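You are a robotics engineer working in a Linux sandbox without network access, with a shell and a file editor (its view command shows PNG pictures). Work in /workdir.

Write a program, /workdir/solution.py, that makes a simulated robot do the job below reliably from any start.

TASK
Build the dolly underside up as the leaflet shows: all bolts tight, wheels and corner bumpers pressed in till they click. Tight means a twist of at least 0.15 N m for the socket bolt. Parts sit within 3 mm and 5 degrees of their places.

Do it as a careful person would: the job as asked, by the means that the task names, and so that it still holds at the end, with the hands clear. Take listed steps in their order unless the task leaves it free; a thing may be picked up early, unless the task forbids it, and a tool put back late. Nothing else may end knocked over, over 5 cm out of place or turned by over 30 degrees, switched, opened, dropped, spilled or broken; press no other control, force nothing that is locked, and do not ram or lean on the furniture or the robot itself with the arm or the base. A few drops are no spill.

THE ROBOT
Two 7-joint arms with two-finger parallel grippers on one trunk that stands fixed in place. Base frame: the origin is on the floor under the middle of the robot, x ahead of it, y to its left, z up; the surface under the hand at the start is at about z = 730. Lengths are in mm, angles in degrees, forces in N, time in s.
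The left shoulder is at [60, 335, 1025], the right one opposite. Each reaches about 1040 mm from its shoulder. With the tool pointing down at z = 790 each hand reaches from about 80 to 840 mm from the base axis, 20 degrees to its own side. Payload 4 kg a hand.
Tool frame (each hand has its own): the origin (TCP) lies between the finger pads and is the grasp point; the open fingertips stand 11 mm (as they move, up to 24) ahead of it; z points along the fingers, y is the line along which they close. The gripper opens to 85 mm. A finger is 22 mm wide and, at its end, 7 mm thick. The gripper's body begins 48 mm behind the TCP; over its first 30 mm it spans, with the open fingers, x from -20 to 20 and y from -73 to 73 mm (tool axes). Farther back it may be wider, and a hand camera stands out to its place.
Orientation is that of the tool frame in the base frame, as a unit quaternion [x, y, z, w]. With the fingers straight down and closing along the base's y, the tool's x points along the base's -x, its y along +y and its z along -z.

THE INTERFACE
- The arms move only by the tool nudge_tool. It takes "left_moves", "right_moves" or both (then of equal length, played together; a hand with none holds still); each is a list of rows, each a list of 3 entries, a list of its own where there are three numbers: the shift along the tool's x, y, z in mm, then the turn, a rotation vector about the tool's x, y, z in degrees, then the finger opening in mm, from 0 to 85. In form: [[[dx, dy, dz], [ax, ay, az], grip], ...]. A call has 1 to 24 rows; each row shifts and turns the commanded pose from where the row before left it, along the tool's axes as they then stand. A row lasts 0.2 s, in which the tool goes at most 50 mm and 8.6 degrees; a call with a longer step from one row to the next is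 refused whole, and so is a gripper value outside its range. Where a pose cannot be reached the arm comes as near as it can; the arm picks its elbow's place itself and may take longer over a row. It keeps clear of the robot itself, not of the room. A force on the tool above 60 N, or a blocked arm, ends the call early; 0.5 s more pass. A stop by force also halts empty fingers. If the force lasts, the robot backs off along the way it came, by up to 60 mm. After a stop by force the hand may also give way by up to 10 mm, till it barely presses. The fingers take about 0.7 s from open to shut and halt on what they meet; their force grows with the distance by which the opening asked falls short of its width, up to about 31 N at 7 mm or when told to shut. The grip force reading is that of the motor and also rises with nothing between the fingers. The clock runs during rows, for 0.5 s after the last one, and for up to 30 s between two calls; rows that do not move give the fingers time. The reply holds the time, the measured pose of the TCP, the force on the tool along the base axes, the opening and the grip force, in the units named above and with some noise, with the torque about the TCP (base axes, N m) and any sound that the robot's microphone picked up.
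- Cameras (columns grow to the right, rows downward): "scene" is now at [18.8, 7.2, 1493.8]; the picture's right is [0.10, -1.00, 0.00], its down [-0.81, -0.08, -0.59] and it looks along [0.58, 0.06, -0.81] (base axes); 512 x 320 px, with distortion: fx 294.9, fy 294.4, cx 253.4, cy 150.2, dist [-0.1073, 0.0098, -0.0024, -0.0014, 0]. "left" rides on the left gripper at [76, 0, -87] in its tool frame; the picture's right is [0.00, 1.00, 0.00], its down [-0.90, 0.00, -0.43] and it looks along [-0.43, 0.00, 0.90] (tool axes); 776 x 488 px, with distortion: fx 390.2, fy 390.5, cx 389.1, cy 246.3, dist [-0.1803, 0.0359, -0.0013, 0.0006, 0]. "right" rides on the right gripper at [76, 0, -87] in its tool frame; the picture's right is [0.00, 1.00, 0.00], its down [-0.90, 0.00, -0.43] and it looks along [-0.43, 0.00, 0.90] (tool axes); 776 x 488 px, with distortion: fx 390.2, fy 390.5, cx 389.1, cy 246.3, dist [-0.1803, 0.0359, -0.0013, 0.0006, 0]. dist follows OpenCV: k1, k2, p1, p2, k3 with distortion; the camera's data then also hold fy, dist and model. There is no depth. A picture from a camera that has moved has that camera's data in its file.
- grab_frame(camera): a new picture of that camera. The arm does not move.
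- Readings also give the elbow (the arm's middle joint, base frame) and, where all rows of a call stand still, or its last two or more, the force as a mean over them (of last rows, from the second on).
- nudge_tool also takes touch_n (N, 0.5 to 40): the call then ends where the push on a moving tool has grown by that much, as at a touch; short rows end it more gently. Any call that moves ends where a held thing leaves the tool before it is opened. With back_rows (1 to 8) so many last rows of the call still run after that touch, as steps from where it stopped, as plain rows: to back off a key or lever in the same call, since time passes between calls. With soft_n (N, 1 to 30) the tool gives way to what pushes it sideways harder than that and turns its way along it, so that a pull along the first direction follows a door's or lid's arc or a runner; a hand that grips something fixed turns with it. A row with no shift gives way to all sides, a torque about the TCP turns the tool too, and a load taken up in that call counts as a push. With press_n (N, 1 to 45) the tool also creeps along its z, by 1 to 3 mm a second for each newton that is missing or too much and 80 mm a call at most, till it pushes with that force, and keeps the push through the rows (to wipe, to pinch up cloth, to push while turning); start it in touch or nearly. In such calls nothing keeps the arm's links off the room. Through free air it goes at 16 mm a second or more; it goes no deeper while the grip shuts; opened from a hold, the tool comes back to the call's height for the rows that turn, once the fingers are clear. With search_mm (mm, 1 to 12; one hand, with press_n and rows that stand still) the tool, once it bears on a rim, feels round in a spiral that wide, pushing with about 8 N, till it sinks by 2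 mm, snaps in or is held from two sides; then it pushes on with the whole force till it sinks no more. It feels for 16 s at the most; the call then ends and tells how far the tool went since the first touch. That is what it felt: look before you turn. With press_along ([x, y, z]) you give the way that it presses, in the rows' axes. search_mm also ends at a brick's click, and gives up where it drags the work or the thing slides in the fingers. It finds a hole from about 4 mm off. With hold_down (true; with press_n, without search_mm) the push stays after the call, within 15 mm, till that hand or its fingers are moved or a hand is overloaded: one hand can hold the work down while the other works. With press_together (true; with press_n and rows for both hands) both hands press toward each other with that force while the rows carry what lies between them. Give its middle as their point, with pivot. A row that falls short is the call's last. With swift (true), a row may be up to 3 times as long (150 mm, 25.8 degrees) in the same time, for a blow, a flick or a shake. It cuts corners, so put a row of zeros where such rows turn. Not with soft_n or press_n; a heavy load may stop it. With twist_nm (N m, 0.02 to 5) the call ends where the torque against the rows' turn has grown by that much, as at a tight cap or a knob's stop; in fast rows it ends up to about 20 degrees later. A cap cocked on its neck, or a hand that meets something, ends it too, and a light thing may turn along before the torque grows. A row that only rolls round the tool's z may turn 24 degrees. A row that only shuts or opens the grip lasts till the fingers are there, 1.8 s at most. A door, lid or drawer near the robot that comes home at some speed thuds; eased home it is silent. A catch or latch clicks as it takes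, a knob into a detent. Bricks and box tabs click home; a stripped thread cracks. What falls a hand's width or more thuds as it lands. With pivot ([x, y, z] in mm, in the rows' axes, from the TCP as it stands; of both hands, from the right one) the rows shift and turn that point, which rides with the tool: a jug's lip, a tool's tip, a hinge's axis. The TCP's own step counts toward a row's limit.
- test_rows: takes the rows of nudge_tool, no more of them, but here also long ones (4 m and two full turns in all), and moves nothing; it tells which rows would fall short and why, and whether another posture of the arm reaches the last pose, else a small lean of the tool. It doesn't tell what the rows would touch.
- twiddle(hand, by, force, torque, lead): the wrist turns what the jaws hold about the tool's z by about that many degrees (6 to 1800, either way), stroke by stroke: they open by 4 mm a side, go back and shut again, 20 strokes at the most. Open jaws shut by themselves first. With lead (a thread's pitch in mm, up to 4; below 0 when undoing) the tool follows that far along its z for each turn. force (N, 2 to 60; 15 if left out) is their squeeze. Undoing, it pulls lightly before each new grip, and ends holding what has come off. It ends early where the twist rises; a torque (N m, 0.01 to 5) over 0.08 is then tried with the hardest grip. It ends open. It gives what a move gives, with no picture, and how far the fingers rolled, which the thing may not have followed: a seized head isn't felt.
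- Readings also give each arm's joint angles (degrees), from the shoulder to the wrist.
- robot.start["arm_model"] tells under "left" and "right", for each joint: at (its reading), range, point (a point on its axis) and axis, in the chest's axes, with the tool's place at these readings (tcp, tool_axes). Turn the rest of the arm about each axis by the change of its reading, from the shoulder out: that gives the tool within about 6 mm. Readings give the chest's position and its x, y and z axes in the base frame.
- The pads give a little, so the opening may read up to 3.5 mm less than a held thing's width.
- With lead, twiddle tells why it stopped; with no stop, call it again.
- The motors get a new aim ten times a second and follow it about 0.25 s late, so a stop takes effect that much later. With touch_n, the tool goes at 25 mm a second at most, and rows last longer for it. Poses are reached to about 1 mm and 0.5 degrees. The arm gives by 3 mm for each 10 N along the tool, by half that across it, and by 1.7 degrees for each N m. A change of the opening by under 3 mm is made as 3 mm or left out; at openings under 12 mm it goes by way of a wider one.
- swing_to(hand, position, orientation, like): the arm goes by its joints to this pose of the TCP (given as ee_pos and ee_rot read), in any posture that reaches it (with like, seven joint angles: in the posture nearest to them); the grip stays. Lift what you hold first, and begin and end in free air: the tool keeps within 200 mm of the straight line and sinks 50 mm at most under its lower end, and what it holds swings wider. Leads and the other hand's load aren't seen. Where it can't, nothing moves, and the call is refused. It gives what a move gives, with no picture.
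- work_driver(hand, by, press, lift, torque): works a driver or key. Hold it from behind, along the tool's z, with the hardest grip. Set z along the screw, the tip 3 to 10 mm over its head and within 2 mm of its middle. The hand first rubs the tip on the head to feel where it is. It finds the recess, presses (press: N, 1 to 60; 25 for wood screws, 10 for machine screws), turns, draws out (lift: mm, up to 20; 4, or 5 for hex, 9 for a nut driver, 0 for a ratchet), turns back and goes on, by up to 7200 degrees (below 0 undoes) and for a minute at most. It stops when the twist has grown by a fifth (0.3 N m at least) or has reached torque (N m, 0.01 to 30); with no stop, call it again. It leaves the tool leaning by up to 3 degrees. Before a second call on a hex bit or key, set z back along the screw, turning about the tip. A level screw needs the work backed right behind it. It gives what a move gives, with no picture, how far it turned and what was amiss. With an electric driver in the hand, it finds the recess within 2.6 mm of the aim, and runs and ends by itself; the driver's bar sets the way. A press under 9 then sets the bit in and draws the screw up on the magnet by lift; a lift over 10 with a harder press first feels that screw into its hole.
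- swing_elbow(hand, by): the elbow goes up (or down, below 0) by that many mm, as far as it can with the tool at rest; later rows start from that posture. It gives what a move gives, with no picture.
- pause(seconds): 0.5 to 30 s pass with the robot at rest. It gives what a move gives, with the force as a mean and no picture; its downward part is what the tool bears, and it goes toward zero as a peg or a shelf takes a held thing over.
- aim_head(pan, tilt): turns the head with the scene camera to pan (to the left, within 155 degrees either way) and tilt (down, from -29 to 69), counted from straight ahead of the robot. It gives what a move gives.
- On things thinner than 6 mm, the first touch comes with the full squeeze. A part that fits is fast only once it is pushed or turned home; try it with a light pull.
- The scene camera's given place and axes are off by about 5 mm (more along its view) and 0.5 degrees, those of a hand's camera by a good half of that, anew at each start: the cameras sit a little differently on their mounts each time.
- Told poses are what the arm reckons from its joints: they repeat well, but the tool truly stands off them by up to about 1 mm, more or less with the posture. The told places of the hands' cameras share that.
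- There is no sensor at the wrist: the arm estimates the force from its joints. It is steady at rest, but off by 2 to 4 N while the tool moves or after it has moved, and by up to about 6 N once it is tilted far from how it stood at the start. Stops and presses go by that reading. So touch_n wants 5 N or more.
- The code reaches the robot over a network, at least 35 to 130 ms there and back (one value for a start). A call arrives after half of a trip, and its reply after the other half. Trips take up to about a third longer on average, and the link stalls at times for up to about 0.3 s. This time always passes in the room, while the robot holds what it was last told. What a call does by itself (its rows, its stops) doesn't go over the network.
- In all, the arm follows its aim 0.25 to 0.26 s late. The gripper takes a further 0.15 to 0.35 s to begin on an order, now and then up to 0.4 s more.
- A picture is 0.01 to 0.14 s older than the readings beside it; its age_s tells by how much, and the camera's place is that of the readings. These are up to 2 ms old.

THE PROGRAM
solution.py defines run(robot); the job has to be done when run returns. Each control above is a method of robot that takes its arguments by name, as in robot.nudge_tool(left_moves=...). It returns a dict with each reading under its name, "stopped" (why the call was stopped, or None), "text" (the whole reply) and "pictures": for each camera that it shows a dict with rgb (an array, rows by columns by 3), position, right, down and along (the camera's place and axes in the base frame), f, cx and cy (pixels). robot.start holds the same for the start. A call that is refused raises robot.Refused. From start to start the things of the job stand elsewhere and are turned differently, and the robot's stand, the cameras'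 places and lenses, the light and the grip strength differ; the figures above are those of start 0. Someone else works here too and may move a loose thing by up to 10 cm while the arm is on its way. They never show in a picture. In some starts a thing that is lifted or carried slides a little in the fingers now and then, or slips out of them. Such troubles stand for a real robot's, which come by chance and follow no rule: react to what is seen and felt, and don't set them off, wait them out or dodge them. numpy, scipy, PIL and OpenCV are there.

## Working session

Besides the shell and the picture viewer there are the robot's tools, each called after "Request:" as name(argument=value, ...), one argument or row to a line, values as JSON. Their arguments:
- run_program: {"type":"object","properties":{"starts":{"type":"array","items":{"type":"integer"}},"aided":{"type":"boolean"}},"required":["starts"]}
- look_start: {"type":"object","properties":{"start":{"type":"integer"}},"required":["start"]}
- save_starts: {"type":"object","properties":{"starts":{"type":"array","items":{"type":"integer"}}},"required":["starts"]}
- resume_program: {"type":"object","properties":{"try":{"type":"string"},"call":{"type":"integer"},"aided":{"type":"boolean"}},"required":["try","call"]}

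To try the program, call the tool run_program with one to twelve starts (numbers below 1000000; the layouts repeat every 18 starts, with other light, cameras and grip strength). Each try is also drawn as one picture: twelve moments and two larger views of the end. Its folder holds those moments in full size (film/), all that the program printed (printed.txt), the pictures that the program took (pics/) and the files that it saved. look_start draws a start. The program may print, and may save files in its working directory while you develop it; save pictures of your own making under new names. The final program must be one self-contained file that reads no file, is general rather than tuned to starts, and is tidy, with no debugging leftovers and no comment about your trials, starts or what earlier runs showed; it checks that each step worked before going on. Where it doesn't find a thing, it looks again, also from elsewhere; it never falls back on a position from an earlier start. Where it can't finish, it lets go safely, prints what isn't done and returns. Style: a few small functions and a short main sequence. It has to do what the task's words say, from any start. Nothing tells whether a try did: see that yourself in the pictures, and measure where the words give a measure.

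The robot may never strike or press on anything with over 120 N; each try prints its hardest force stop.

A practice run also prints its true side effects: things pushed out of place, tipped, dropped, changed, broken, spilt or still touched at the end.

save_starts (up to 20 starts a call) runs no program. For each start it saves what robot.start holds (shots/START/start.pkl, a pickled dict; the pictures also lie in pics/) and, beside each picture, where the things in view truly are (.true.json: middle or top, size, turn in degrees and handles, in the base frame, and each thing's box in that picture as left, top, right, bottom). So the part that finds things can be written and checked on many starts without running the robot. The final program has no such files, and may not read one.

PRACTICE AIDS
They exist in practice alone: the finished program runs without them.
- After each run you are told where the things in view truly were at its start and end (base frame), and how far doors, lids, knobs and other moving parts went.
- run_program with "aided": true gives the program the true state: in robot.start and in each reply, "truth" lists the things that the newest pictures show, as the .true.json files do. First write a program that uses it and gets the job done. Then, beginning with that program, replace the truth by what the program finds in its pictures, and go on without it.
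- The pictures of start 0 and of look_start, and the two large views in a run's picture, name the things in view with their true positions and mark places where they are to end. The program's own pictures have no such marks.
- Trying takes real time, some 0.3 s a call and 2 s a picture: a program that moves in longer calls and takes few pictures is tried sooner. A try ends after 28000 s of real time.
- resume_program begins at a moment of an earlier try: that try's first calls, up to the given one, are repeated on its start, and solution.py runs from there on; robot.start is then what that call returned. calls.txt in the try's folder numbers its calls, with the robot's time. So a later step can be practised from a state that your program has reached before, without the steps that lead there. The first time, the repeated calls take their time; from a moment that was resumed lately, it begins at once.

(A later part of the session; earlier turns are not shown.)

```bash
cd /workdir && cat src/f_find.py src/g_bench.py
```

```text
# ---------------------------------------------------------------- finding the parts

DOUBT = 0.12  # a finding that is no surer than this above its kind's least is checked


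def ground_level(points):
    """The height of the deck, mat or table under points given in the deck's frame."""
    on_mat = (abs(points[..., :2] - (-40, 0)) < (185, 450)).all(-1)
    return np.select([(abs(points[..., :2]) < (110, 155)).all(-1), on_mat], [0, MAT_TOP], TABLE_TOP)


def laid(shape, rest, spot):
    """The pose of a shape that lies on a spot, turned by rest."""
    pose = shift(spot) @ rest @ shift(-shape.middle)
    return raised(pose, spot[2] - carry(pose, shape.corners)[:, 2].min())


def settled(shape, pose, deck, views):
    """The pose slid along the line of sight till the shape just rests on the mat or table, if it nearly does."""
    corners = carry(inverse(deck) @ pose, shape.corners)
    gap = 0.2 + TABLE.gaps(corners, np.zeros(len(corners))).min()
    sight = sum(unit(view.eye - pose[:3, 3]) for view in views)
    return shift(-gap * sight / sight[2]) @ pose if -4 < gap < (0 if shape is WHEEL else 3) else pose


def share_map(deck, views, test, extent, blur, others):
    """Places on the table beside the other things, and the share of the views that pass test(view, pixels) there."""
    xs, ys = np.arange(-234, extent[0], 3), np.arange(-extent[1], extent[1], 3)
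    places = box(xs, ys, [0])
    places[:, 2] = ground_level(places)
    placed = carry(raised(deck, 7), places)
    grid, hits, looks = placed.reshape(len(xs), -1, 3), 0, 0.5
    for view in views:
        free = ~LEAFLET.hides(places + 7 * Z, carry(inverse(deck), view.eye), 3).reshape(len(xs), -1)
        seen = cv2.erode((view.sees(grid) & free).astype(np.uint8), np.ones((3, 3))) > 0
        hits, looks = hits + (seen & test(view, view.pixels(grid))), looks + seen
    shares = cv2.GaussianBlur(hits / looks, (0, 0), blur / 3).ravel()
    for other in others:
        gaps = other.shape.gaps(carry(inverse(other.pose), placed), np.zeros(len(placed)))
        shares[gaps < (15 if other.shape is WHEEL else 2)] = 0
    return carry(deck, places), shares


def spots_by_colour(kind, deck, views, others):
    return share_map(deck, views, lambda view, pixels: view.tinted(pixels, kind.colour), kind.extent,
                     kind.shape.radius / 3, others)


def spots_by_edges(kind, deck, views, others):
    known = others + [Thing(TABLE, deck), Thing(LEAFLET, deck)]
    return share_map(deck, views, lambda view, pixels: view.strange(pixels, known), (180, 480),
                     kind.shape.radius / 2.5, others)


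def edge_maps(view, spot, reach, tolerance):
    """Round a spot of the picture, how surely an edge of each of six directions lies within the tolerance."""
    half, grown = int(1.3 * reach / view.grain(spot)), 2 * round(tolerance / view.grain(spot) / 2) + 1
    corner = view.pixels(spot).round() - half
    pixels = corner + np.moveaxis(np.indices((2 * half, 2 * half))[::-1], 0, -1)
    colours = sample(view.colours, pixels)
    down, right = np.gradient(colours, axis=(0, 1)) / (colours[..., :1] + 20)
    changes = np.array([length(np.cos(a) * right + np.sin(a) * down) for a in np.arange(6) * np.pi / 6], np.float32)
    maps = changes ** 2 / (changes ** 2 + FAINT ** 2) * (changes / changes.max(0).clip(1e-6)) ** 8
    maps = np.where(view.shows(pixels), maps, 0.2)
    return corner, np.array([cv2.dilate(m, np.ones((grown, grown))) for m in maps])


def guesses(shape, rests, spot, views, thorough):
    """The ways of lying near a spot whose outlines agree best with the views."""
    span, height, count = (11, 20, 8) if thorough else (7, 10, 4)
    step = 1 + shape.radius / 25
    offsets = box(*[np.arange(-span, span + 1) * step] * 2, np.arange(-1, height, 4.5))
    maps = [edge_maps(view, spot, shape.radius + 1.7 * span * step, 1.3 * step) for view in views]
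    moves = [view.pixels(spot + offsets) - view.pixels(spot) for view in views]
    rated = []
    for rest in rests:
        pose, scores, total = laid(shape, rest, spot), 0, 1
        for view, move, (corner, image) in zip(views, moves, maps):
            _, pixels, normals = view.outline(shape, pose, spacing=shape.radius / 12 / view.grain(spot))
            u, v = np.clip(pixels + move[:, None] - corner + 0.5, 0, image.shape[1] - 1).astype(int).T
            directions = np.round(np.arctan2(normals[:, 1], normals[:, 0]) * 6 / np.pi).astype(int) % 6
            scores, total = scores + image[directions[:, None], v, u].sum(0), total + len(pixels)
        rated.append((scores.max() / total, shift(offsets[scores.argmax()]) @ pose))
    return [pose for _, pose in sorted(rated, key=lambda entry: -entry[0])[:count]]


def colour_match(kind, pose, views, others):
    """The share of the outline that is in sight and has the kind's colour on just one side."""
    borders, total = 0, 5
    for view in views:
        _, pixels, normals = view.outline(kind.shape, pose, others)
        total += len(view.outline(kind.shape, pose)[0])
        if len(pixels):
            sides = view.tinted(np.array([pixels + 2.5 * normals, pixels - 2.5 * normals]), kind.colour)
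            borders += np.logical_xor(*sides).sum()
    return borders / total


def nearest_views(views, spot):
    return sorted((view for view in views if view.sees(spot)), key=lambda view: view.grain(spot))[:4]


def surest(findings):
    return max(findings, key=lambda finding: finding[0])


def recognise(kind, guess, deck, views, others):
    """How sure it is that a part lies about as guessed, and that part."""
    pose, match = locate(kind.shape, guess, views, (4, 4, 4, 12, 12, 12), others)
    overlap = max(-room([pose], kind.shape.balls, others)[0] - 1.5, 0)
    sureness = match + colour_match(kind, pose, views, others) / 2 - overlap / 20
    return sureness, Thing(kind.shape, settled(kind.shape, pose, deck, views))


def identify(kind, spot, deck, views, others, thorough=False):
    """How sure it is that a part lies near a spot, and that part."""
    views = nearest_views(views, spot + 8 * Z)
    found = [(0, None)]
    for rests in kind.rests[:3 if thorough else 2] if len(views) > 1 else []:
        for guess in guesses(kind.shape, rests, spot, views[:3], thorough):
            found.append(recognise(kind, guess, deck, views, others))
        sureness, part = surest(found)
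        if sureness < (0.15 if thorough else 0.3):
            break
        found.append(recognise(kind, part.pose, deck, views, others))
        if sureness > kind.sure + 0.2:
            break
    return surest(found)


def search(kind, count, deck, views, others, thorough=False):
    """Up to so many parts of a kind that the views show beside the other things, each with how sure that is.

    A quick search goes by the kind's colour; a thorough one by edges that nothing else accounts for.
    """
    places, shares = (spots_by_edges if thorough else spots_by_colour)(kind, deck, views, others)
    found = []
    for _ in range(count + 3 if thorough else 14):
        if shares.max() < 0.12 or sum(sureness > kind.sure + DOUBT for sureness, _ in found) >= count:
            break
        spot = places[shares.argmax()]
        sureness, part = identify(kind, spot, deck, views, others, thorough)
        shares[length(places - spot) < kind.shape.radius * 0.7 + 6] = 0
        if sureness > kind.sure:
            found = distinct(found + [(sureness, part)], others)
            shares[length(places - part.middle) < kind.shape.radius + 4] = 0
    return found[:count]


def distinct(findings, others):
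    """The findings, surest first, without those that lie where a surer one or another of their kind does."""
    kept = []
    for sureness, part in sorted(findings, key=lambda finding: -finding[0]):
        rivals = [other for other in others + [other for _, other in kept] if other.shape is part.shape]
        if all(length(other.middle - part.middle) > 0.85 * part.shape.radius for other in rivals):
            kept.append((sureness, part))
    return kept


# ---------------------------------------------------------------- the bench and the way across it

DECK_LEVEL = 760  # the height of the deck's upper face
DECK_MATCH = 0.35  # the least fit that counts as seeing the deck
TRUNK = Thing(Shape(box((-200, 130), (-420, 420), (600, 1150))), np.eye(4))
STATIONS = [(25, 370, 185, 60, -5), (-25, 370, 200, 90, -5), (-80, 420, 170, 110, 25), (-100, 190, 205, 0, 10),
            (-110, 50, 180, 0, -5), (-70, 0, 130, 0, -30), (-40, 70, 140, 75, 25), (-20, 20, 160, 160, 25)]


def find_deck(view):
    """A first guess of the deck's pose from the head camera: four light pockets in a dark face."""
    def grid(half):
        return np.stack(np.meshgrid(*[np.arange(-half, half + 1, 4)] * 2, [0], indexing='ij'), -1)[:, :, 0]

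    ground, best = grid(500) + (600, 0, DECK_LEVEL), (-np.inf,)
    light = np.log(np.maximum(sample(view.colours, view.pixels(ground))[..., 0], 0) + 15)
    for yaw in range(-45, 46, 3):
        spots = abs(carry(turn(-yaw * Z), grid(200)))[..., :2]
        pockets, face = (abs(spots - POCKET) < (22, 41)).all(-1), (spots < (106, 150)).all(-1)
        pattern = ((pockets - pockets.sum() / face.sum()) * face).astype(np.float32)
        scores = cv2.matchTemplate(light, pattern, cv2.TM_CCORR) / np.square(pattern).sum()
        if scores.max() > best[0]:
            best = scores.max(), shift(ground.reshape(-1, 3)[np.ravel_multi_index(
                np.unravel_index(scores.argmax(), scores.shape), ground.shape[:2])] + (200, 200, 0)) @ turn(yaw * Z)
    if best[0] < 0.4:
        raise Trouble('the deck is not in sight')
    return best[1]


def calibrate(arm, deck, views):
    """Finds how the arm's camera sits on its mount, corrects the views by that, and gives the deck's pose."""
    def model(step, view):
        return view.pose @ inverse(view.pose @ nudged(np.eye(4), step[6:])) @ nudged(deck, step[:6])

    error = arm.lens_error
    for reach in (16, 6, 2):
        step, match = fit(DECK, views[3:], model, [20, 20, 0.02, 0.02, 0.02, 5, 3, 3, 6, 0.4, 0.4, 0.4], reach)
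        deck, error = nudged(deck, step[:6]), error @ nudged(np.eye(4), step[6:])
        for view in views:
            view.pose = view.told @ error
    if match < DECK_MATCH:
        raise Trouble('the deck was not recognised')
    arm.lens_error = error
    return deck


class Bench:
    """The arms, and what is known to stand on the table."""

    def __init__(self, robot):
        self.robot, self.arms = robot, [Arm(robot, side) for side in ('left', 'right')]
        self.deck, self.loose, self.fitted, self.done = None, [], {}, set()
        self.last_grasp, self.bad_grasps = np.eye(4), []

    def to_do(self):
        return [step for step in itertools.product(KINDS, CORNERS) if step not in self.done]

    def fixtures(self, *shapes):
        return [Thing(shape, self.deck.pose) for shape in shapes]

    def parts(self, *without):
        return [thing for thing in self.loose + list(self.fitted.values()) if thing not in without]

    def obstacles(self, *without):
        return self.fixtures(TABLE, LEAFLET, DECK, JIG) + [TRUNK] + self.parts(*without)

    def screens(self, spot, *without):
        """The things that may hide what lies at a spot."""
        return self.fixtures(JIG) + [thing for thing in self.parts(*without) if length(thing.middle - spot) < 170]

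    def seat(self, kind, corner):
        return self.deck.pose @ kind.seat(corner)

    def clicks(self):
        return sum(arm.clicks for arm in self.arms)

    def park(self, arm):
        """Takes an arm aside, and turns its shoulder back if a reach across has flipped it."""
        if not arm.at(arm.parking):
            self.move(arm, arm.parking)
            if arm.joints[1] < 5:
                arm.unwind()

    def travel(self, arm, goal, *near):
        """Takes the tool to a goal, with the other arm out of the way."""
        for other in self.arms:
            if other is not arm:
                self.park(other)
        self.move(arm, goal, *near)

    def free_route(self, arm, goal, near):
        """The route that keeps best clear of everything while it stays low and direct."""
        balls = hand_balls(max(arm.grip, arm.opening))
        if arm.load:
            dots = arm.load.shape.balls
            balls = np.vstack([balls, np.c_[carry(arm.load.pose, dots[:, :3]), dots[:, 3]]])
        table, leaflet, *things = self.obstacles(*near)
        margins = ([table, arm.other_arm] + things, 10), ([leaflet], 10), (near, 4)
        detours = sorted((rise / 20 + back / 50, rise, back) for rise in range(0, 200, 15) for back in (0, 130))
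        best, height = (np.inf, None), max(arm.pose[2, 3], goal[2, 3])
        for detour, rise, back in detours:
            if detour < best[0]:
                legs = arm.route(goal, height + rise, self.deck.pose[0, 3] + 20 if back else np.inf)
                poses = sum(legs, [])
                flaw = detour + sum(max(margin - room(poses, balls, group).min(), 0) for group, margin in margins)
                best = min(best, (flaw, legs), key=lambda entry: entry[0])
        return [pose for leg in best[1] for pose in leg[::3]] + [goal]

    def move(self, arm, goal, *near):
        """Goes by a free route, or high up by the joints where the arm can't follow that or is left flipped."""
        route = self.free_route(arm, goal, near)
        if arm.can_follow(route):
            arm.follow(*route)
        if not arm.at(goal) or arm.flipped():
            deck = self.deck.pose
            back, _, out = arm.route(goal, max(arm.pose[2, 3], goal[2, 3], deck[2, 3] + 200), deck[0, 3] - 20)
            arm.follow(*back[::3])
            try:
                arm.swing(out[0])
            except Trouble:
                arm.unwind()
                arm.swing(out[0])
            arm.follow(*out[::3], goal)

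    def look(self, arm):
        """A picture from the arm's camera, with the colour that the mat has in it."""
        view, spots = arm.look(), carry(self.deck.pose, BARE_MAT)
        spots = spots[view.sees(spots)]
        if len(spots) > 60 or arm.mat is None:
            arm.mat = np.median(view.logs(view.pixels(spots[None]))[0], 0)
        view.mat = arm.mat
        return view

    def tour(self, arm, stations, jitter=0):
        """Pictures from stations over the deck: place (mirrored for the right arm), heading and lean."""
        views, arm.grip = [], 85
        for x, y, z, heading, lean in stations:
            place = self.deck.pose @ shift(x - jitter, (y + jitter) * arm.sign, z)
            goal = arm.in_reach(place @ turn(heading * arm.sign * Z) @ DOWN @ turn(lean * Y))
            if arm.posture(goal)[1] > 3:
                self.travel(arm, goal)
                views.append(self.look(arm))
        return views

    def first_tour(self):
        """Finds the deck and calibrates both hand cameras on it; gives the pictures taken on the way."""
        for arm in self.arms:
            arm.swing(arm.parking)
        self.deck = Thing(DECK, find_deck(View(self.robot.grab_frame(camera='scene')['pictures']['scene'])))
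        views, decks = [], []
        for arm in self.arms:
            seen = self.tour(arm, STATIONS)
            self.deck.pose = calibrate(arm, self.deck.pose, seen)
            views += seen
            decks.append(self.deck.pose)
        self.deck.pose = nudged(decks[0], step_between(*decks) / 2)
        return views

    def set_up(self):
        """Finds the deck and the parts; where that fails it looks again, with the head aimed elsewhere."""
        for pan in (0, 15, -15, 0):
            try:
                return self.take_stock(self.first_tour())
            except Trouble as trouble:
                print('Looking again:', trouble)
                self.robot.aim_head(pan=pan, tilt=50)
        raise Trouble('the deck was not found')

    def survey(self, jitter):
        return [view for arm in self.arms for view in self.tour(arm, STATIONS[:7], jitter)]

    def seated(self, kind, corner, views):
        """The part's pose if the views show it in its seat, home or not yet, else None."""
        seat = self.seat(kind, corner)
        others = self.screens(seat[:3, 3], self.fitted.get((kind, corner))) + [Thing(DECK, self.deck.pose, -1)]
        fits = [locate(kind.shape, seat @ stand, views, (2, 2, 2, 3, 3, 3), others) for stand in kind.stands]
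        pose, match = max(fits, key=lambda entry: entry[1] * (length(step_between(seat, entry[0])[:3]) < 12))
        miss, lean = step_between(seat, pose), angle(seat[:3, 2], pose[:3, 2])
        if match > kind.match and length(miss[:2]) < 4.5 + lean / 10 and miss[2] < kind.play and lean < kind.tilt:
            return pose

    def follow_deck(self, views):
        """Finds the deck anew, in case it has been pushed; what is fitted goes with it."""
        views = nearest_views(views, self.deck.middle)
        for offset in sorted(box(*[range(-100, 101, 20)] * 2, [0]), key=length):
            pose = shift(offset) @ self.deck.pose
            for slack in (12, 12, 2):
                slacks = slack, slack, 0.02, 0.02, 0.02, slack / 3
                pose, match = locate(DECK, pose, views, slacks, self.fitted.values())
            if match > DECK_MATCH:
                break
        change = pose @ inverse(self.deck.pose)
        if match > DECK_MATCH and length(step_between(self.deck.pose, pose) * (1, 1, 1, 3, 3, 3)) > 3:
            for thing in [self.deck, *self.fitted.values()]:
                thing.pose = change @ thing.pose

    def take_stock(self, views):
        """Finds the loose parts; if one is missing, it looks again from elsewhere."""
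        if not self.find_parts(views):
            self.find_parts(views + self.survey(45))

    def find_parts(self, views):
        """Tells whether all parts are there. What a quick search leaves in doubt is sought thoroughly."""
        fixtures = self.fixtures(JIG) + [Thing(DECK, raised(self.deck.pose, -3))]
        self.loose, doubtful = [], {}
        for thorough, kind in itertools.product((False, True), (WHEELS, BUMPERS, FORKS, BOLTS)):
            missing = len(CORNERS) - sum(part.shape is kind.shape for part in self.parts())
            if missing > 0:
                found = search(kind, missing, self.deck.pose, views, fixtures + self.parts(), thorough)
                found = distinct(found + doubtful.get(kind, []), self.parts())[:missing]
                self.loose += [part for sureness, part in found if thorough or sureness > kind.sure + DOUBT]
                doubtful[kind] = found
        return len(self.parts()) >= len(KINDS) * len(CORNERS)
```

```bash
cd /workdir && cat src/h_plan.py
```

```text
# ---------------------------------------------------------------- choosing arm and hold

Plan = namedtuple('Plan', 'cost arm part hold grasp target')
AWKWARD = 14  # a plan that costs more is weighed against roundabout ones


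def opening_for(width):
    return width + min(4 + width / 4, 14)


def lifted(tools, height):
    """Tool poses raised the way by which open fingers slide off a part."""
    across, out = tools[..., :3, 1], tools.copy()
    out[..., :3, 3] += height * unit(Z - across * across[..., 2:])
    return out


def spun(kind, pose):
    """All poses in which the part looks as at this one, among them those with a level y axis."""
    if len(kind.spins) > 1 and abs(pose[2, 2]) < 0.98:
        pose = frame(pose[:3, 3], pose[:3, 2], np.cross(Z, pose[:3, 2]))
    return pose @ kind.spins


def all_spun(kind, poses):
    return np.concatenate([spun(kind, pose) for pose in poses])


def awkwardness(arm, tools, width, things):
    """How ill the hand fits at each pose, open and shut to that width; infinite where it can't go."""
    costs = np.full(len(tools), np.inf)
    chosen = np.flatnonzero((tools[:, 2, 2] < -0.3) & (abs(tools[:, 2, 1]) < 0.55))
    if len(chosen):
        leeway = arm.posture([tools[chosen], lifted(tools[chosen], 20)])[1].min(0)
        chosen, leeway = chosen[leeway > 4], leeway[leeway > 4]
        shut = hand_balls(width)
        balls = np.vstack([hand_balls(opening_for(width)), shut[shut[:, 3] < 4]])
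        gaps = np.array([room(tools[chosen], balls, group) for group in (things[:1], things[1:] + [arm.other_arm])])
        tightness = (4 / gaps.clip(0.3) + 10 * (0.5 - gaps).clip(0)).sum(0)
        lean = 2 * (1 + tools[chosen, 2, 2]) + 6 * abs(tools[chosen, 2, 1])
        flaws = tightness + lean + 25 / leeway + (-arm.sign * tools[chosen, 1, 3] - 300).clip(0) / 30
        costs[chosen] = np.where(gaps.min(0) > -1, flaws, np.inf)
    return costs


def easiest(arm, holds, poses, things, turning=0.1):
    """For each hold, the least awkward of the part's poses and its cost; turning the tool costs too."""
    tools = poses @ inverse(np.array([hold.pose for hold in holds]))[:, None]
    costs = turning * length((tools - arm.pose)[..., :3, :3].reshape(len(holds), -1, 9))
    widths = np.array([hold.width for hold in holds])
    for width in set(widths):
        alike = widths == width
        costs[alike] += awkwardness(arm, tools[alike].reshape(-1, 4, 4), width, things).reshape(-1, len(poses))
    return poses[costs.argmin(1)], costs.min(1)


def handiest(bench, arm, poses):
    """Of the poses, the one that what the arm holds is brought to most easily, or None."""
    best, costs = easiest(arm, [Hold(arm.load.pose, arm.opening, 0)], poses, bench.obstacles(), 1)
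    return best[0] if np.isfinite(costs[0]) else None


def plan_carry(bench, arms, kind, part, targets, turning=0.1):
    """The best way for one of the arms to bring a part to one of the target poses, or None."""
    things, plans = bench.obstacles(part), []
    for arm in arms:
        starts, costs = easiest(arm, kind.holds, spun(kind, part.pose), things, turning)
        usable = np.flatnonzero(np.isfinite(costs))
        holds = [kind.holds[i] for i in usable]
        for i, hold, end, cost in zip(usable, holds, *easiest(arm, holds, targets, things, 0)) if holds else []:
            grasp = starts[i] @ inverse(hold.pose)
            failures = sum(length(step_between(grasp, other)) < 30 for other in bench.bad_grasps)
            cost += costs[i] + hold.flaw + 2 * failures + kind.fuss * max(angle(grasp[:3, 2], -Z) - 15, 0)
            plans.append(Plan(cost, arm, part, hold, grasp, end))
    return cheapest(plan for plan in plans if np.isfinite(plan.cost))


def cheapest(plans):
    return min(filter(None, plans), key=lambda plan: plan.cost, default=None)


def resting_places(bench, part, rest):
    """Poses in which the part, turned by rest, could lie on the mat, from the roomiest and handiest spots on."""
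    spots = carry(bench.deck.pose, BARE_MAT[(abs(BARE_MAT[:, :2] + (40, 0)) < (150, 400)).all(1)])
    ball = np.array([[0, 0, 0, part.shape.radius + 22]])
    merits = room([shift(spot) for spot in spots], ball, bench.obstacles(part)[1:])
    merits -= length(spots[:, :2] - (520, 0)) / 15 + 30 * (length(spots - part.middle) < 40)
    places = []
    for _ in range(4):
        spot = spots[merits.argmax()]
        merits[length(spots - spot) < 120] = -np.inf
        places += [laid(part.shape, heading @ rest, spot) for heading in ROUND[::3]]
    return places


def plan_relay(bench, kind, part, seats):
    """A way to lay the part down where it is easily taken to its seat from, at the cost of the harder leg; or None."""
    places, plans = resting_places(bench, part, kind.rests[0][0]), []
    first = plan_carry(bench, bench.arms, kind, part, all_spun(kind, places))
    for place in places if first else []:
        onward = plan_carry(bench, bench.arms, kind, Thing(kind.shape, place), seats)
        plan = onward and plan_carry(bench, bench.arms, kind, part, spun(kind, place))
        if plan:
            plans.append(plan._replace(cost=max(plan.cost, onward.cost) + 3))
            if plans[-1].cost < max(first.cost + 4, AWKWARD):
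                break
    return cheapest(plans)


def plan_tumble(bench, kind, part):
    """A way to get the part into the open when it can't well be laid down the usual way up; or None."""
    plans = []
    for rank, rest in enumerate([*map(turn, kind.tumbles), part.attitude]):
        plan = plan_carry(bench, bench.arms, kind, part, all_spun(kind, resting_places(bench, part, rest)))
        plans.append(plan and plan._replace(cost=plan.cost + 8 + 2 * rank))
    return cheapest(plans)


def plan_any(bench, kind, part, seats):
    """The best way to get a part to its seat, by way of the mat if going straight there is awkward; or None."""
    plan = plan_carry(bench, bench.arms, kind, part, seats)
    if not plan or plan.cost > AWKWARD:
        plan = cheapest([plan, plan_relay(bench, kind, part, seats)])
    if not plan or plan.cost > 1.5 * AWKWARD:
        plan = cheapest([plan, plan_tumble(bench, kind, part)])
    return plan


def overhead(bench, point, opening, things, fuss):
    """The arm and tool pose that best bring the fingertips onto a point; fuss is the cost of each degree of lean."""
    leans, options = np.repeat((0, 2, 3, 4, 5, 6, 8, 12, 16, 22, 30), len(ROUND)), []
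    for arm in bench.arms:
        outward = unit(np.cross(point - arm.shoulder, Z))
        turns = [turn(lean * outward) @ roll for lean, roll in zip(leans, itertools.cycle(ROUND))]
        tools = shift(point) @ turns @ DOWN @ shift(-fingertip(opening) * Z)
        tools[:, 2, 3] += 11 * np.sin(np.radians(leans))
        turning = length((tools - arm.pose)[:, :3, :3].reshape(-1, 9))
        costs = awkwardness(arm, tools, opening, things) + fuss * leans + turning / 5
        options.append((costs.min() + 0.5 * arm.at(arm.parking), arm, tools[costs.argmin()]))
    cost, arm, tool = min(options, key=lambda option: option[0])
    if not np.isfinite(cost):
        raise Trouble('no hand can get over that place')
    return arm, tool
```

```bash
cd /workdir && cat src/i_steps.py
```

```text
# ---------------------------------------------------------------- handling the parts

TWISTS = (0.25, 0.25, 0.25, 0.2, 0.2, 0.2, 0.17, 0.17)  # N m asked of a bolt, try by try
SNAPS = (38, 45)  # N with which a wheel or bumper is pressed home, try by try
ATTEMPTS = 8
SLIPS = [shift(x, 0, z) @ turn(swing * Y) for swing in (0, -12, 12, -26, 26)
         for x, z in ((0, 0), (3, 0), (-3, 0), (0, 3), (0, -3), (0, 7))]


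def view_point(bench, spot):
    """An arm, and a tool pose that points at a spot from above."""
    arm, tool = overhead(bench, spot + 100 * Z, 40, bench.obstacles(), 0)
    return arm, raised(tool, -95)


def look_over(bench, arm, tool, width, backs=((45, 70), (0, 45))):
    """Pictures of what lies ahead of a tool pose, one from each (side, back) offset.

    Where the hand can't stand there, it goes higher up, or is set upright and turned.
    """
    views, arm.grip = [], opening_for(width)
    for side, back in backs:
        poses, detours = [], []
        for aim in [tool, *frame(tool[:3, 3], -Z, tool[:3, 1]) @ ROUND[::3]]:
            for y, up in itertools.product((side, -side), (0, 20, 50, 90)):
                poses.append(arm.in_reach(raised(aim @ shift(-10, y, -min(back / -aim[2, 2], back + 50)), up)))
                detours.append(up / 25 + length(step_between(tool, aim)) / 6)
        costs = awkwardness(arm, np.array(poses), width, bench.obstacles()) + detours
        if np.isfinite(costs.min()):
            bench.travel(arm, poses[costs.argmin()])
            views.append(bench.look(arm))
    return views


def examine(bench, kind, part, arm, tool, width):
    """Looks at a loose part from close by, and corrects where it is known to lie."""
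    views, deck = look_over(bench, arm, tool, width), bench.deck.pose
    others, spot = bench.screens(part.middle, part), carry(inverse(deck), part.middle)
    found = [identify(kind, carry(deck, (*spot[:2], ground_level(spot))), deck, views, others)]
    if views:
        found.append(recognise(kind, part.pose, deck, views, others))
    sureness, seen = surest(found)
    if sureness < kind.sure:
        raise Trouble(f'the {kind.name} is not where it was')
    part.pose = seen.pose


def choose(bench, kind, seats):
    """A plan for the handiest part of a kind; parts that have fallen onto the deck go first."""
    parts = [part for part in bench.loose if part.shape is kind.shape]
    parts = [part for part in parts if ground_level(carry(inverse(bench.deck.pose), part.middle)) == 0] or parts
    plan = cheapest(plan_carry(bench, bench.arms, kind, part, seats) for part in parts)
    if not plan or plan.cost > AWKWARD:
        plan = cheapest(plan_any(bench, kind, part, seats) for part in parts)
    for part in parts:
        if not plan:
            examine(bench, kind, part, *view_point(bench, part.middle), 40)
            plan = plan_any(bench, kind, part, seats)
    if not plan:
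        raise Trouble(f'no {kind.name} can be got at')
    return plan


def pick(bench, plan):
    arm = plan.arm
    arm.grip = opening_for(plan.hold.width)
    bench.travel(arm, lifted(plan.grasp, 40), plan.part)
    if arm.feel(lifted(plan.grasp, 10)) > 4 or arm.feel(plan.grasp) > 3:
        raise Trouble('the fingers met something on the way down')
    miss = (inverse(arm.pose) @ plan.grasp)[:3, 3] * (1, 0, 1)
    arm.set_grip(plan.hold.width - 4 if plan.part.shape is BUMPER else 0)
    if not arm.holds_something():
        raise Trouble('the fingers closed on nothing')
    bench.loose.remove(plan.part)
    arm.load = Thing(plan.part.shape, shift(miss) @ plan.hold.pose)
    if arm.feel(raised(arm.pose, 20), 20) > 6 or not arm.holds_something():
        raise Trouble('the part did not come up')


def let_go(arm):
    arm.set_grip(min(opening_for(arm.opening + 1), 85))
    arm.load = None
    arm.follow(lifted(arm.pose, 40))


def lay_down(bench, arm, target):
    release = target @ inverse(arm.load.pose)
    bench.travel(arm, raised(release, 30))
    arm.feel(release, 8)
    bench.loose.append(Thing(arm.load.shape, arm.pose @ arm.load.pose))
    let_go(arm)


def fetch(bench, kind, corner):
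    """Gets a part of that kind into a hand, held so that it can be put into its seat."""
    seats = spun(kind, bench.seat(kind, corner))
    for _ in range(6):
        draft = choose(bench, kind, seats)
        bench.last_grasp = draft.grasp
        examine(bench, kind, draft.part, draft.arm, draft.grasp, draft.hold.width)
        plan = plan_carry(bench, [draft.arm], kind, draft.part, spun(kind, draft.target), 4)
        if plan and plan.cost < draft.cost + 8:
            pick(bench, plan)
            if length(plan.target[:3, 3] - seats[0, :3, 3]) < 1:
                return plan
            lay_down(bench, plan.arm, plan.target)
            examine(bench, kind, bench.loose[-1], *view_point(bench, plan.target[:3, 3]), 40)
    raise Trouble(f'no {kind.name} could be picked up')


def see_load(arm, kind, view):
    """Corrects where the part is known to sit in the hand: it may have slid or swung between the pads."""
    squash = np.diag([0.98, (arm.opening + 35) / 72, 0.98, 1]) if kind is BUMPERS else np.eye(4)
    pads, expected = arm.pose @ shift((fingertip(arm.opening) - 4) * Z), arm.pose @ arm.load.pose @ squash
    slack, rarity = (2.5, 0.5, 2.5, 1.5, 8, 1.5), np.repeat((80, 250), 3)
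    fits = [locate(kind.shape, pads @ slip @ inverse(pads) @ expected, [view], slack, axes=arm.pose) for slip in SLIPS]
    held, match = max(fits, key=lambda entry: entry[1] - length(step_between(expected, entry[0]) / rarity))
    if match < kind.match:
        raise Trouble(f'the {kind.name} is not seen in the hand')
    arm.load.pose = inverse(arm.pose) @ held @ inverse(squash)


def take_aim(bench, plan, kind, corner):
    """From a look just above the seat, the tool pose that puts the part into it."""
    arm, deck, target = plan.arm, bench.deck.pose, plan.target
    for _ in range(4):
        bench.travel(arm, raised(target @ inverse(arm.load.pose), kind.entry + 12))
        view = bench.look(arm)
        if abs(arm.opening - plan.hold.width) > 3.5 or not arm.holds_something():
            raise Trouble(f'the {kind.name} is not held as it should be')
        if kind is BOLTS and locate(FORK, bench.seat(FORKS, corner), [view], (2, 2, 2, 3, 3, 3))[1] < 0.25:
            raise Trouble('the fork has left its pocket')
        see_load(arm, kind, view)
        others = [Thing(thing.shape, thing.pose, 0) for thing in bench.screens(target[:3, 3])]
        others.append(Thing(kind.shape, arm.pose @ arm.load.pose))
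        seen, match = locate(DECK, deck, [view], (1.5, 1.5, 0.5, 0.2, 0.2, 0.3), others)
        if match < DECK_MATCH:
            raise Trouble('the deck is not where it was')
        release = seen @ inverse(deck) @ target @ inverse(arm.load.pose)
        if arm.at(raised(release, kind.entry + 12)):
            return release
        target = handiest(bench, arm, spun(kind, target))
        if target is None:
            break
    raise Trouble(f'the {kind.name} has shifted too far in the hand')


def put_in(bench, plan, kind, corner):
    """Lowers the part into its seat, feeling round for it if need be."""
    arm = plan.arm
    for _ in range(2):
        release = take_aim(bench, plan, kind, corner)
        arm.follow(raised(release, kind.entry + 8))
        arm.feel(raised(release, kind.entry + 2))
        for options in ({}, {'search_mm': 3}, {'search_mm': 5}):
            arm.press(kind.push, **options)
            if kind is FORKS:
                arm.press(kind.push, *[shift(point) @ arm.pose for point in ring(2.5, 0, corners=12)], arm.pose)
            miss = step_between(release, arm.pose)
            if length(miss[:2]) > 7.5 or not arm.holds_something():
                break
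            if miss[2] < kind.play:
                bench.fitted[kind, corner] = Thing(kind.shape, bench.seat(kind, corner))
                return let_go(arm)
        arm.follow(raised(arm.pose, 15))
    raise Trouble(f'the {kind.name} does not go in')


def press_on(bench, part, force):
    """Presses on a part with shut fingers, and tells how far above its place it then stands."""
    top = np.r_[part.middle[:2], carry(part.pose, part.shape.corners)[:, 2].max()]
    arm, tool = overhead(bench, top, 0, bench.obstacles(part), 0.3)
    arm.grip = 0
    bench.travel(arm, raised(tool, 25))
    arm.feel(raised(tool, 5))
    arm.press(force)
    proud = arm.pose[2, 3] - tool[2, 3]
    arm.follow(raised(tool, 45))
    return proud


def tighten(bench, corner):
    """Turns a bolt that stands in its hole till its head is down and takes the full twist."""
    bolt = bench.fitted[BOLTS, corner]
    plate = bench.seat(BOLTS, corner)[:3, 3] - THREAD * Z
    arm, tool = overhead(bench, plate + 3 * Z, 13, bench.obstacles(bolt), 3)
    for twist in TWISTS:
        seen = bench.seated(BOLTS, corner, look_over(bench, arm, tool, 13, [(40, 45), (0, 25)]))
        if seen is None:
            raise Trouble('the bolt is not in its hole')
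        head, foot = carry(seen, [HEAD / 2 * Z, -THREAD * Z])
        grip = shift(*(head - plate)[:2], np.clip(seen[2, 3] - plate[2], 0, 4) - 1.4) @ tool
        bench.travel(arm, raised(grip, 20), bolt)
        if arm.feel(raised(grip, 8)) > 4 or arm.feel(grip) > 3:
            raise Trouble('the fingers do not get round the bolt')
        if angle(seen[:3, 2], Z) > 10:
            arm.set_grip(0)
            arm.feel(shift(*(foot - head)[:2], 0) @ grip)
        reply = arm.note(bench.robot.twiddle(hand=arm.side, by=1800, force=20, torque=twist, lead=PITCH))
        arm.grip = opening_for(13)
        arm.follow(raised(arm.pose, 25))
        if 'torque' in (reply['stopped'] or ''):
            bolt.pose = raised(bench.seat(BOLTS, corner), -THREAD)
            if press_on(bench, bolt, 8) < 2:
                return
    raise Trouble('the bolt does not get tight')


def click_home(bench, kind, corner, clicks):
    """Presses a part till it is heard to click, or stands at its place under the hardest push."""
    for force in SNAPS:
        if bench.clicks() > clicks:
            return
        proud = press_on(bench, bench.fitted[kind, corner], force)
    if bench.clicks() == clicks and abs(proud) > 2.5:
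        raise Trouble(f'the {kind.name} does not click home')


def install(bench, kind, corner):
    """Brings one part to its seat, makes it fast, and checks it."""
    clicks = bench.clicks()
    if (kind, corner) not in bench.fitted:
        plan = fetch(bench, kind, corner)
        clicks = bench.clicks()
        put_in(bench, plan, kind, corner)
        if kind is not BOLTS and bench.clicks() == clicks:
            views = look_over(bench, plan.arm, raised(plan.arm.pose, -40), plan.hold.width, [(0, 45), (45, 70)])
            if bench.seated(kind, corner, views) is None:
                raise Trouble(f'the {kind.name} is not in its seat')
    if kind is BOLTS:
        tighten(bench, corner)
    elif kind is not FORKS:
        click_home(bench, kind, corner, clicks)
    bench.done.add((kind, corner))
    bench.bad_grasps = []


def set_aside(bench, arm):
    """Lays what the hand holds on the mat: the usual way up, or else as it hangs."""
    kind = next(kind for kind in KINDS if kind.shape is arm.load.shape)
    part = Thing(kind.shape, arm.pose @ arm.load.pose)
    as_it_hangs = resting_places(bench, part, part.attitude)
    for places in (resting_places(bench, part, kind.rests[0][0]), as_it_hangs):
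        place = handiest(bench, arm, all_spun(kind, places))
        if place is not None:
            return lay_down(bench, arm, place)
    lay_down(bench, arm, as_it_hangs[0])


def free_hands(bench):
    """Lays down whatever a hand still holds, and takes both hands away."""
    for arm in bench.arms:
        if arm.load:
            arm.feel(raised(arm.pose, 45), 20)
        if arm.load and arm.holds_something():
            set_aside(bench, arm)
        elif not arm.at(arm.parking):
            let_go(arm)
    for arm in bench.arms:
        bench.park(arm)


def recover(bench, step, jitter):
    """After a failed step: empties the hands, and finds out anew what lies where."""
    bench.bad_grasps.append(bench.last_grasp)
    free_hands(bench)
    views = bench.survey(jitter)
    bench.follow_deck(views)
    unbolted = [(FORKS, corner) for corner in CORNERS
                if (FORKS, corner) in bench.done and (BOLTS, corner) not in bench.fitted]
    for kind, corner in [step] + unbolted:
        seat = bench.seat(kind, corner)
        if bench.seated(kind, corner, look_over(bench, *view_point(bench, seat[:3, 3]), 40)) is None:
            bench.fitted.pop((kind, corner), None)
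            bench.done.discard((kind, corner))
        else:
            bench.fitted[kind, corner] = Thing(kind.shape, seat)
    bench.take_stock(views)


def build(bench):
    """Works through the leaflet's steps; after a failure it takes stock and tries again."""
    failures, shaken = [], False
    while bench.to_do() and failures.count(bench.to_do()[0]) < ATTEMPTS:
        step = bench.to_do()[0]
        try:
            if shaken:
                recover(bench, step, 25 * (len(failures) % 3 - 1))
            install(bench, *bench.to_do()[0])
            shaken = False
        except (Trouble, bench.robot.Refused) as trouble:
            print(f'{name_of(step)}: {trouble}')
            failures.append(step)
            shaken = True


def name_of(step):
    return f'{step[0].name} at corner {step[1]}'


def run(robot):
    bench = Bench(robot)
    try:
        bench.set_up()
        build(bench)
        free_hands(bench)
    except (Trouble, robot.Refused) as trouble:
        print('Stopped:', trouble)
    print('Not done: ' + ', '.join(map(name_of, bench.to_do())) if bench.to_do() else 'The dolly is built.')
```

```bash
cd /workdir && cat dev/ed.py dev/mk.sh dev/wrap.py dev/lib.py dev/resume.py; ls; ls bak; ls dev
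```

```text
import re
def sub(f,a,b):
    f='/workdir/src/'+f; import glob; f=glob.glob(f+'*')[0]
    s=open(f).read(); assert s.count(a)==1,(f,a,s.count(a)); open(f,'w').write(s.replace(a,b))
def redef(f,name,new):
    """replace a top-level function or a method"""
    import glob; f=glob.glob('/workdir/src/'+f+'*')[0]; s=open(f).read()
    m=re.search(r'^( *)def '+name+r'\(',s,re.M); assert m,name
    ind=len(m[1]); e=re.search(r'\n+(?= {0,%d}\S)|\n*\Z'%ind,s[m.end():])
    open(f,'w').write(s[:m.start()]+new.strip('\n')+s[m.end()+e.start():])
#!/bin/bash
cd /workdir; cat src/*.py dev/wrap.py $@ > solution.py; python -c "import solution"


# ======== development wrapper
import pickle, time, os, traceback, types
np.set_printoptions(precision=1, suppress=True, linewidth=200)
_L = types.SimpleNamespace(f=None, n=0, clock=0, depth=0, bench=None, rec=None)
def log(*a):
    print(f'[{_L.n} {_L.clock:.0f}]' + ' ' * _L.depth, *a, file=_L.f, flush=True)
def _p(T): return f'{T[:3,3]}'
class Spy:
    def __init__(s, robot): s.r, s.start, s.Refused = robot, robot.start, robot.Refused
    def __getattr__(s, name):
        def call(**k):
            _L.n += 1
            try: d = getattr(s.r, name)(**k)
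            except s.Refused as e:
                log('REFUSED', name, e)
                if _L.rec: pickle.dump((name, k, str(e)), _L.rec); _L.rec.flush()
                raise
            if _L.rec:
                c = dict(d); c['pictures'] = {a: {x: y for x, y in b.items() if x != 'rgb'} for a, b in d.get('pictures', {}).items()}
                pickle.dump((name, k, c), _L.rec); _L.rec.flush()
            _L.clock = d.get('clock', _L.clock)
            side = k.get('hand') or ('left' if 'left_moves' in k else 'right')
            skip = ('clock', 'left_', 'right_', 'left joints', 'right joints', 'chest', 'head pan')
            extra = ' | '.join(l for l in d['text'].split('\n') if l and not l.startswith(skip)).replace('the commanded pose now lies on the row\'s line, as far along as the tool got', '')
            if name == 'test_rows':
                if 'fall short' in d['text']: log('test_rows', d['text'][:200].replace('\n', ' '))
            elif name != 'grab_frame' and (extra or name != 'nudge_tool' or 'press_n' in k):
                log(name, side, {a: b for a, b in k.items() if a in ('press_n', 'search_mm', 'touch_n', 'by')}, d[side + '_ee_pos'], 'F', d[side + '_wrist_force'], 'w', d[side + '_grip_width'], extra)
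            return d
        return call
def _nm(x):
    if isinstance(x, Kind): return x.name
    if isinstance(x, Arm): return x.side
    if isinstance(x, Plan): return f'Plan({x.arm.side} {x.cost:.1f} at {x.part.middle} tilt {angle(x.grasp[:3,2],-Z):.0f}>{angle((x.target@inverse(x.hold.pose))[:3,2],-Z):.0f} w{x.hold.width} hold {x.hold.pose[:3,3]} to {_p(x.target)})'
    if isinstance(x, Thing): return f'{x.middle}/{angle(x.pose[:3,2],Z):.0f}'
    if isinstance(x, np.ndarray): return _p(x) if x.shape == (4, 4) else ''
    if isinstance(x, (float, np.floating)): return f'{x:.2f}'
    if isinstance(x, tuple): return '(' + ','.join(map(_nm, x)) + ')'
    return str(x) if isinstance(x, (int, bool, str, type(None), np.bool_)) else ''
def _trace(owner, name, enter=True):
    f = owner[name] if isinstance(owner, dict) else getattr(owner, name)
    def g(*a, **k):
        if name == 'install': _dump(a[0])
        if enter: log('>', name, *filter(None, map(_nm, a)))
        _L.depth += 1
        try: r = f(*a, **k)
        except Trouble as t:
            if not getattr(t, 'told', 0): log('TROUBLE', t); t.told = 1
            raise
        finally: _L.depth -= 1
        if name == 'examine': log('<', name, _nm(a[2]))
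        elif name == 'take_stock': log('stock', ' '.join(next(k.name[:2] for k in KINDS if k.shape is p.shape) + _nm(p) for p in a[0].loose))
        elif name == 'pick': log('<', name, 'w', a[1].arm.opening, 'miss', a[1].arm.load.pose[:3,3] - a[1].hold.pose[:3,3])
        elif name == 'seated':
            m, p = max(_L.fits, key=lambda e: e[0]); log('< seated', a[1].name, r is not None, len(a[3]), f'{m:.2f}', step_between(a[0].seat(a[1], a[2]), p), ' '.join(f'{m:.2f}' for m, _ in _L.fits)); _L.fits = []
        elif name == 'calibrate': log('<', name, _nm(r), step_between(np.eye(4), a[0].lens_error))
        elif r is not None or not enter: log('<', name, _nm(r))
        return r
    if isinstance(owner, dict): owner[name] = g
    else: setattr(owner, name, g)
for _n in 'install examine pick lay_down put_in tighten click_home recover press_on take_aim'.split():
    if _n in globals(): _trace(globals(), _n)
for _n in 'choose calibrate identify'.split(): _trace(globals(), _n, False)
for _n in 'take_stock seated'.split(): _trace(Bench, _n, False)
_locate = locate
def locate(shape, pose, views, slack, others=(), axes=np.eye(4)):
    p, m = _locate(shape, pose, views, slack, others, axes)
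    if slack[0] == 2: _L.fits = getattr(_L, 'fits', []) + [(m, p)]
    if slack[0] == 2.5: _L.held = getattr(_L, 'held', []) + [m]
    if slack[0] == 1.5: log('locate', {FORK: 'fork', BOLT: 'bolt', WHEEL: 'wheel', BUMPER: 'bumper', DECK: 'deck'}[shape], f'{m:.2f}', step_between(inverse(axes) @ pose @ shift(shape.middle), inverse(axes) @ p @ shift(shape.middle)))
    return p, m
_see = see_load
def see_load(arm, kind, view):
    before, _L.held = arm.load.pose @ shift(kind.shape.middle), []
    try: _see(arm, kind, view)
    finally: log('held', kind.name, f'{_L.held[0]:.2f} {max(_L.held):.2f}', step_between(before, arm.load.pose @ shift(kind.shape.middle)))
def _dump(b):
    _L.bench = b; nm = lambda t: next(k.name for k in KINDS if k.shape is t.shape)
    if _L.rec: pickle.dump(dict(deck=b.deck.pose, loose=[(nm(t), t.pose) for t in b.loose], fitted={(k.name, c): t.pose for (k, c), t in b.fitted.items()},
        done={(k.name, c) for k, c in b.done}, arms=[(a.lens, a.lens_error, a.mat, a.grip) for a in b.arms], start=b.robot.start if _L.n < 90 else None), open(f'state{_L.n}.pkl', 'wb'))
_run = run
def run(robot):
    _L.f = open('log.txt', 'w'); _L.rec = open('rec.pkl', 'wb'); pickle.dump(robot.start, _L.rec)
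    t = time.time()
    try: _run(Spy(robot))
    except Exception: traceback.print_exc(file=_L.f); _L.f.flush(); print(traceback.format_exc()[-600:])
    print(f'clock {_L.clock:.0f} calls {_L.n} cpu {time.process_time():.0f} real {time.time()-t:.0f}')
import pickle,glob,json,time,sys,types
for f in sorted(glob.glob('/workdir/src/*.py')): exec(compile(open(f).read(),f,'exec'))
np.set_printoptions(precision=2,suppress=True,linewidth=170)
MO={'left':shift(-.24,1.02,-3.2)@turn([-.16,.09,-.36]),'right':shift(2.5,2.16,2.5)@turn([-.2,.27,-.24])}
def oldview(f):
    d=pickle.load(open(f,'rb')); p,R,w=d['pose']; T=shift(p); T[:3,:3]=R
    side,pic=list(d['pictures'].items())[0]
    told=frame(pic['position'],pic['along'],pic['down'])
    return View(pic,types.SimpleNamespace(lens_error=MO[side],lens=inverse(T)@told,opening=w))
def draw(v,items,size=600,pad=10,gamma=.7,dots=True):
    uvs=[v.outline(s,T,spacing=1.5)[1] for s,T in items]; a=np.vstack(uvs+[v.pixels(carry(items[0][1],items[0][0].middle))[None]])
    lo=np.clip(a.min(0)-pad,0,np.array(v.rgb.shape[1::-1])-20).astype(int); hi=np.clip(a.max(0)+pad,lo+10,v.rgb.shape[1::-1]).astype(int)
    scale=size/max(hi-lo)
    im=cv2.resize(v.rgb[lo[1]:hi[1],lo[0]:hi[0],::-1],None,fx=scale,fy=scale,interpolation=cv2.INTER_CUBIC)
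    im=(255*(im/255.)**gamma).astype(np.uint8)
    if dots:
      for uv,c in zip(uvs,[(0,255,0),(255,0,255),(255,255,0),(0,0,255)]*9):
        for u in ((uv-lo+.5)*scale-.5): cv2.circle(im,tuple(np.round(u).astype(int)),1 if size>450 else 0,c,-1)
    return np.pad(im[:size,:size],((0,max(0,size-im.shape[0])),(0,max(0,size-im.shape[1])),(0,0)))
def sheet(ims,cols,out='/workdir/view/a.png'):
    ims=list(ims)+[np.zeros_like(ims[0])]*(-len(ims)%cols)
    cv2.imwrite(out,np.vstack([np.hstack(ims[i:i+cols]) for i in range(0,len(ims),cols)]))
def load_survey(run):
    d=pickle.load(open(f'/workdir/runs/{run}/survey.pkl','rb')); rob=types.SimpleNamespace(start=d['start'])
    arms={s:Arm(rob,s) for s in ('left','right')}; V={}
    for tag,side,p,op,pose,j in d['views']:
        arms[side].opening=op; V[side,tag]=View(p,arms[side])
    return d,arms,V
NAMES={'castor fork':'fork','socket bolt':'bolt','castor wheel':'wheel','corner bumper':'bumper'}
def truth(s):
    out=[]
    for f in sorted(glob.glob(f'/workdir/shots/{s%18}/pics/*.true.json')):
        for t in json.load(open(f))['things']:
            if t['name'] in NAMES and not any(o[0]==NAMES[t['name']] and length(o[1]-t['centre'])<3 for o in out): out.append((NAMES[t['name']],np.array(t['centre']),t['yaw'],t['tilt']))
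    return out
def survey(s,run='012'):
    import os
    d,arms,V=load_survey(f'{run}_start{s}'); f=f'/workdir/view/cal{run}_{s}.pkl'
    if not os.path.exists(f):
        D=find_deck(View(d['scene'])); ms=[]
        for side,a in arms.items(): D,m=calibrate(a,D,[v for (sd,t),v in V.items() if sd==side and t>=2]); ms.append((m,D[:3,3]))
        pickle.dump((D,{k:a.lens_error for k,a in arms.items()}),open(f,'wb')); print(s,ms)
    D,E=pickle.load(open(f,'rb'))
    for (side,t),v in V.items(): v.pose=v.told@E[side]; v.key=side,t
    B=Bench(types.SimpleNamespace(start=d['start'])); B.deck=Thing(DECK,D)
    for a in B.arms: a.lens_error=E[a.side]
    for v in V.values():
        sp=carry(D,BARE_MAT); sp=sp[v.sees(sp)]; v.mat=np.median(v.logs(v.pixels(sp[None]))[0],0)
    return B,list(V.values())
S12=[0,1,2,3,4,5,6,7,8,9,10,15]
import os
sys.path.insert(0,'/workdir/dev')
from rec import load as load_rec
KN={k.name:k for k in KINDS}
class Run:
    """Offline access to a recorded try."""
    def __init__(s,run):
        s.dir=f'/workdir/runs/{run}'; s.R=load_rec(run); s.states=sorted(int(f.split('state')[-1][:-4]) for f in glob.glob(s.dir+'/state*.pkl'))
    def picture(s,n):
        side,p=list(s.R[n][2]['pictures'].items())[0]
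        files=sorted((f for f in glob.glob(s.dir+'/pics/*.png') if '/000_' not in f),key=lambda f:int(os.path.basename(f).split('_')[0]))
        grabs=[i for i in range(1,len(s.R)) if s.R[i][0]=='grab_frame']
        return side,dict(p,rgb=cv2.imread(files[grabs.index(n)-len(grabs)])[:,:,::-1].copy())
    def reading(s,n):
        return next(s.R[i][2] for i in range(n,0,-1) if 'left_ee_pos' in s.R[i][2])
    def bench(s,n,robot=None):
        st=pickle.load(open(f'{s.dir}/state{max([m for m in s.states if m<=n] or s.states[:1])}.pkl','rb'))
        B=Bench(robot or types.SimpleNamespace(start=s.R[0])); B.deck=Thing(DECK,st['deck'])
        B.loose=[Thing(KN[k].shape,p) for k,p in st['loose']]; B.fitted={(KN[k],c):Thing(KN[k].shape,p) for (k,c),p in st['fitted'].items()}; B.done={(KN[k],c) for k,c in st['done']}
        for a,x in zip(B.arms,st['arms']): a.lens,a.lens_error,a.mat,a.grip=x; a.note(s.reading(n))
        return B
    def view(s,n,B=None):
        B=B or s.bench(n); side,p=s.picture(n); a=B.arms[side=='right']; a.note(s.reading(n))
        a.robot=types.SimpleNamespace(grab_frame=lambda camera:{'pictures':{camera:p}}); v=B.look(a); v.key=n,side; return v
    def shots(s,lo=0,hi=10**9): return [n for n in range(max(lo,1),min(hi+1,len(s.R))) if s.R[n][0]=='grab_frame' and s.R[n][1]['camera']!='scene']
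    def views(s,lo,hi):
        B=s.bench(lo); return [s.view(n,B) for n in s.shots(lo,hi)]
def whole(v,items=(),scale=.66,rot=True):
    im=cv2.resize(v.rgb[:,:,::-1],None,fx=scale,fy=scale,interpolation=cv2.INTER_AREA if scale<1 else cv2.INTER_CUBIC)
    for (sh,T),c in zip(items,[(0,255,0)]*99):
        for u in v.outline(sh,T,spacing=3/scale)[1]: cv2.circle(im,tuple(np.round((u+.5)*scale-.5).astype(int)),0,c,-1)
    if rot: im=im[::-1,::-1].copy()
    cv2.putText(im,str(v.key),(5,18),0,.55,(0,255,255),2); return im
# resume.py RUN CALL [extra.py]: builds a solution.py that takes up the state of a recorded try
import sys,pickle,glob,base64,os,numpy as np
sys.path.insert(0,'/workdir/dev'); from rec import load
run,n=sys.argv[1],int(sys.argv[2]); R=load(run); d=f'/workdir/runs/{run}'
m=max(k for k in (int(f.split('state')[-1][:-4]) for f in glob.glob(d+'/state*.pkl')) if k<=n)
st=pickle.load(open(f'{d}/state{m}.pkl','rb')); st['start']={k:v for k,v in R[0].items() if k!='truth'}
for p in st['start']['pictures'].values(): p['rgb']=np.zeros((8,8,3),np.uint8)
open('/workdir/dev/_res.py','w').write(f'''
import base64
_ST=pickle.loads(base64.b64decode({base64.b64encode(pickle.dumps(st))!r}))
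_spy=Spy.__init__
def _init(s,robot): _spy(s,robot); s.now=robot.start; s.start=_ST['start']
Spy.__init__=_init
def _restore(B):
    KN={{k.name:k for k in KINDS}}; B.deck=Thing(DECK,_ST['deck'])
    B.loose=[Thing(KN[k].shape,p) for k,p in _ST['loose']]; B.fitted={{(KN[k],c):Thing(KN[k].shape,p) for (k,c),p in _ST['fitted'].items()}}; B.done={{(KN[k],c) for k,c in _ST['done']}}
    now=B.robot.pause(seconds=0.5)
    for a,x in zip(B.arms,_ST['arms']): a.lens,a.lens_error,a.mat,_=x; a.note(now); a.grip=min(a.opening,85)
Bench.set_up=_restore
_install=install
def install(bench,kind,corner):
    if (kind,corner) not in bench.done: _install(bench,kind,corner)
''')
os.system('/workdir/dev/mk.sh dev/_res.py '+' '.join(sys.argv[3:])); print('state',m)
bak
dev
pics
runs
shots
solution.py
src
start0
view
s2
s3
s4
s5
s6
s7
s8
s9
src_0805
_res.py
base0.py
base1.py
cal1.py
camu.py
cl.py
cl2.py
cl3.py
cl4.py
e1.py
e2.py
e3.py
e4.py
e5.py
e6.py
e7.py
e8.py
e9.py
ed.py
fitshape.py
flip.py
holds.py
kin1.py
lg.sh
lib.py
m1.py
mk.sh
n1.py
only.py
pics.py
rec.py
resume.py
sc.py
sc1.py
sc2.py
sc3.py
scatter.py
scatter2.py
shapes.py
sheet.py
show.py
stress.py
sv.py
sw.py
swstat.py
t1.py
t10.py
t11.py
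t12.py
t2.py
t3.py
t4.py
t5.py
t6.py
t7.py
t8.py
t9.py
tr.sh
v0.py
wrap.py
x1.py
```

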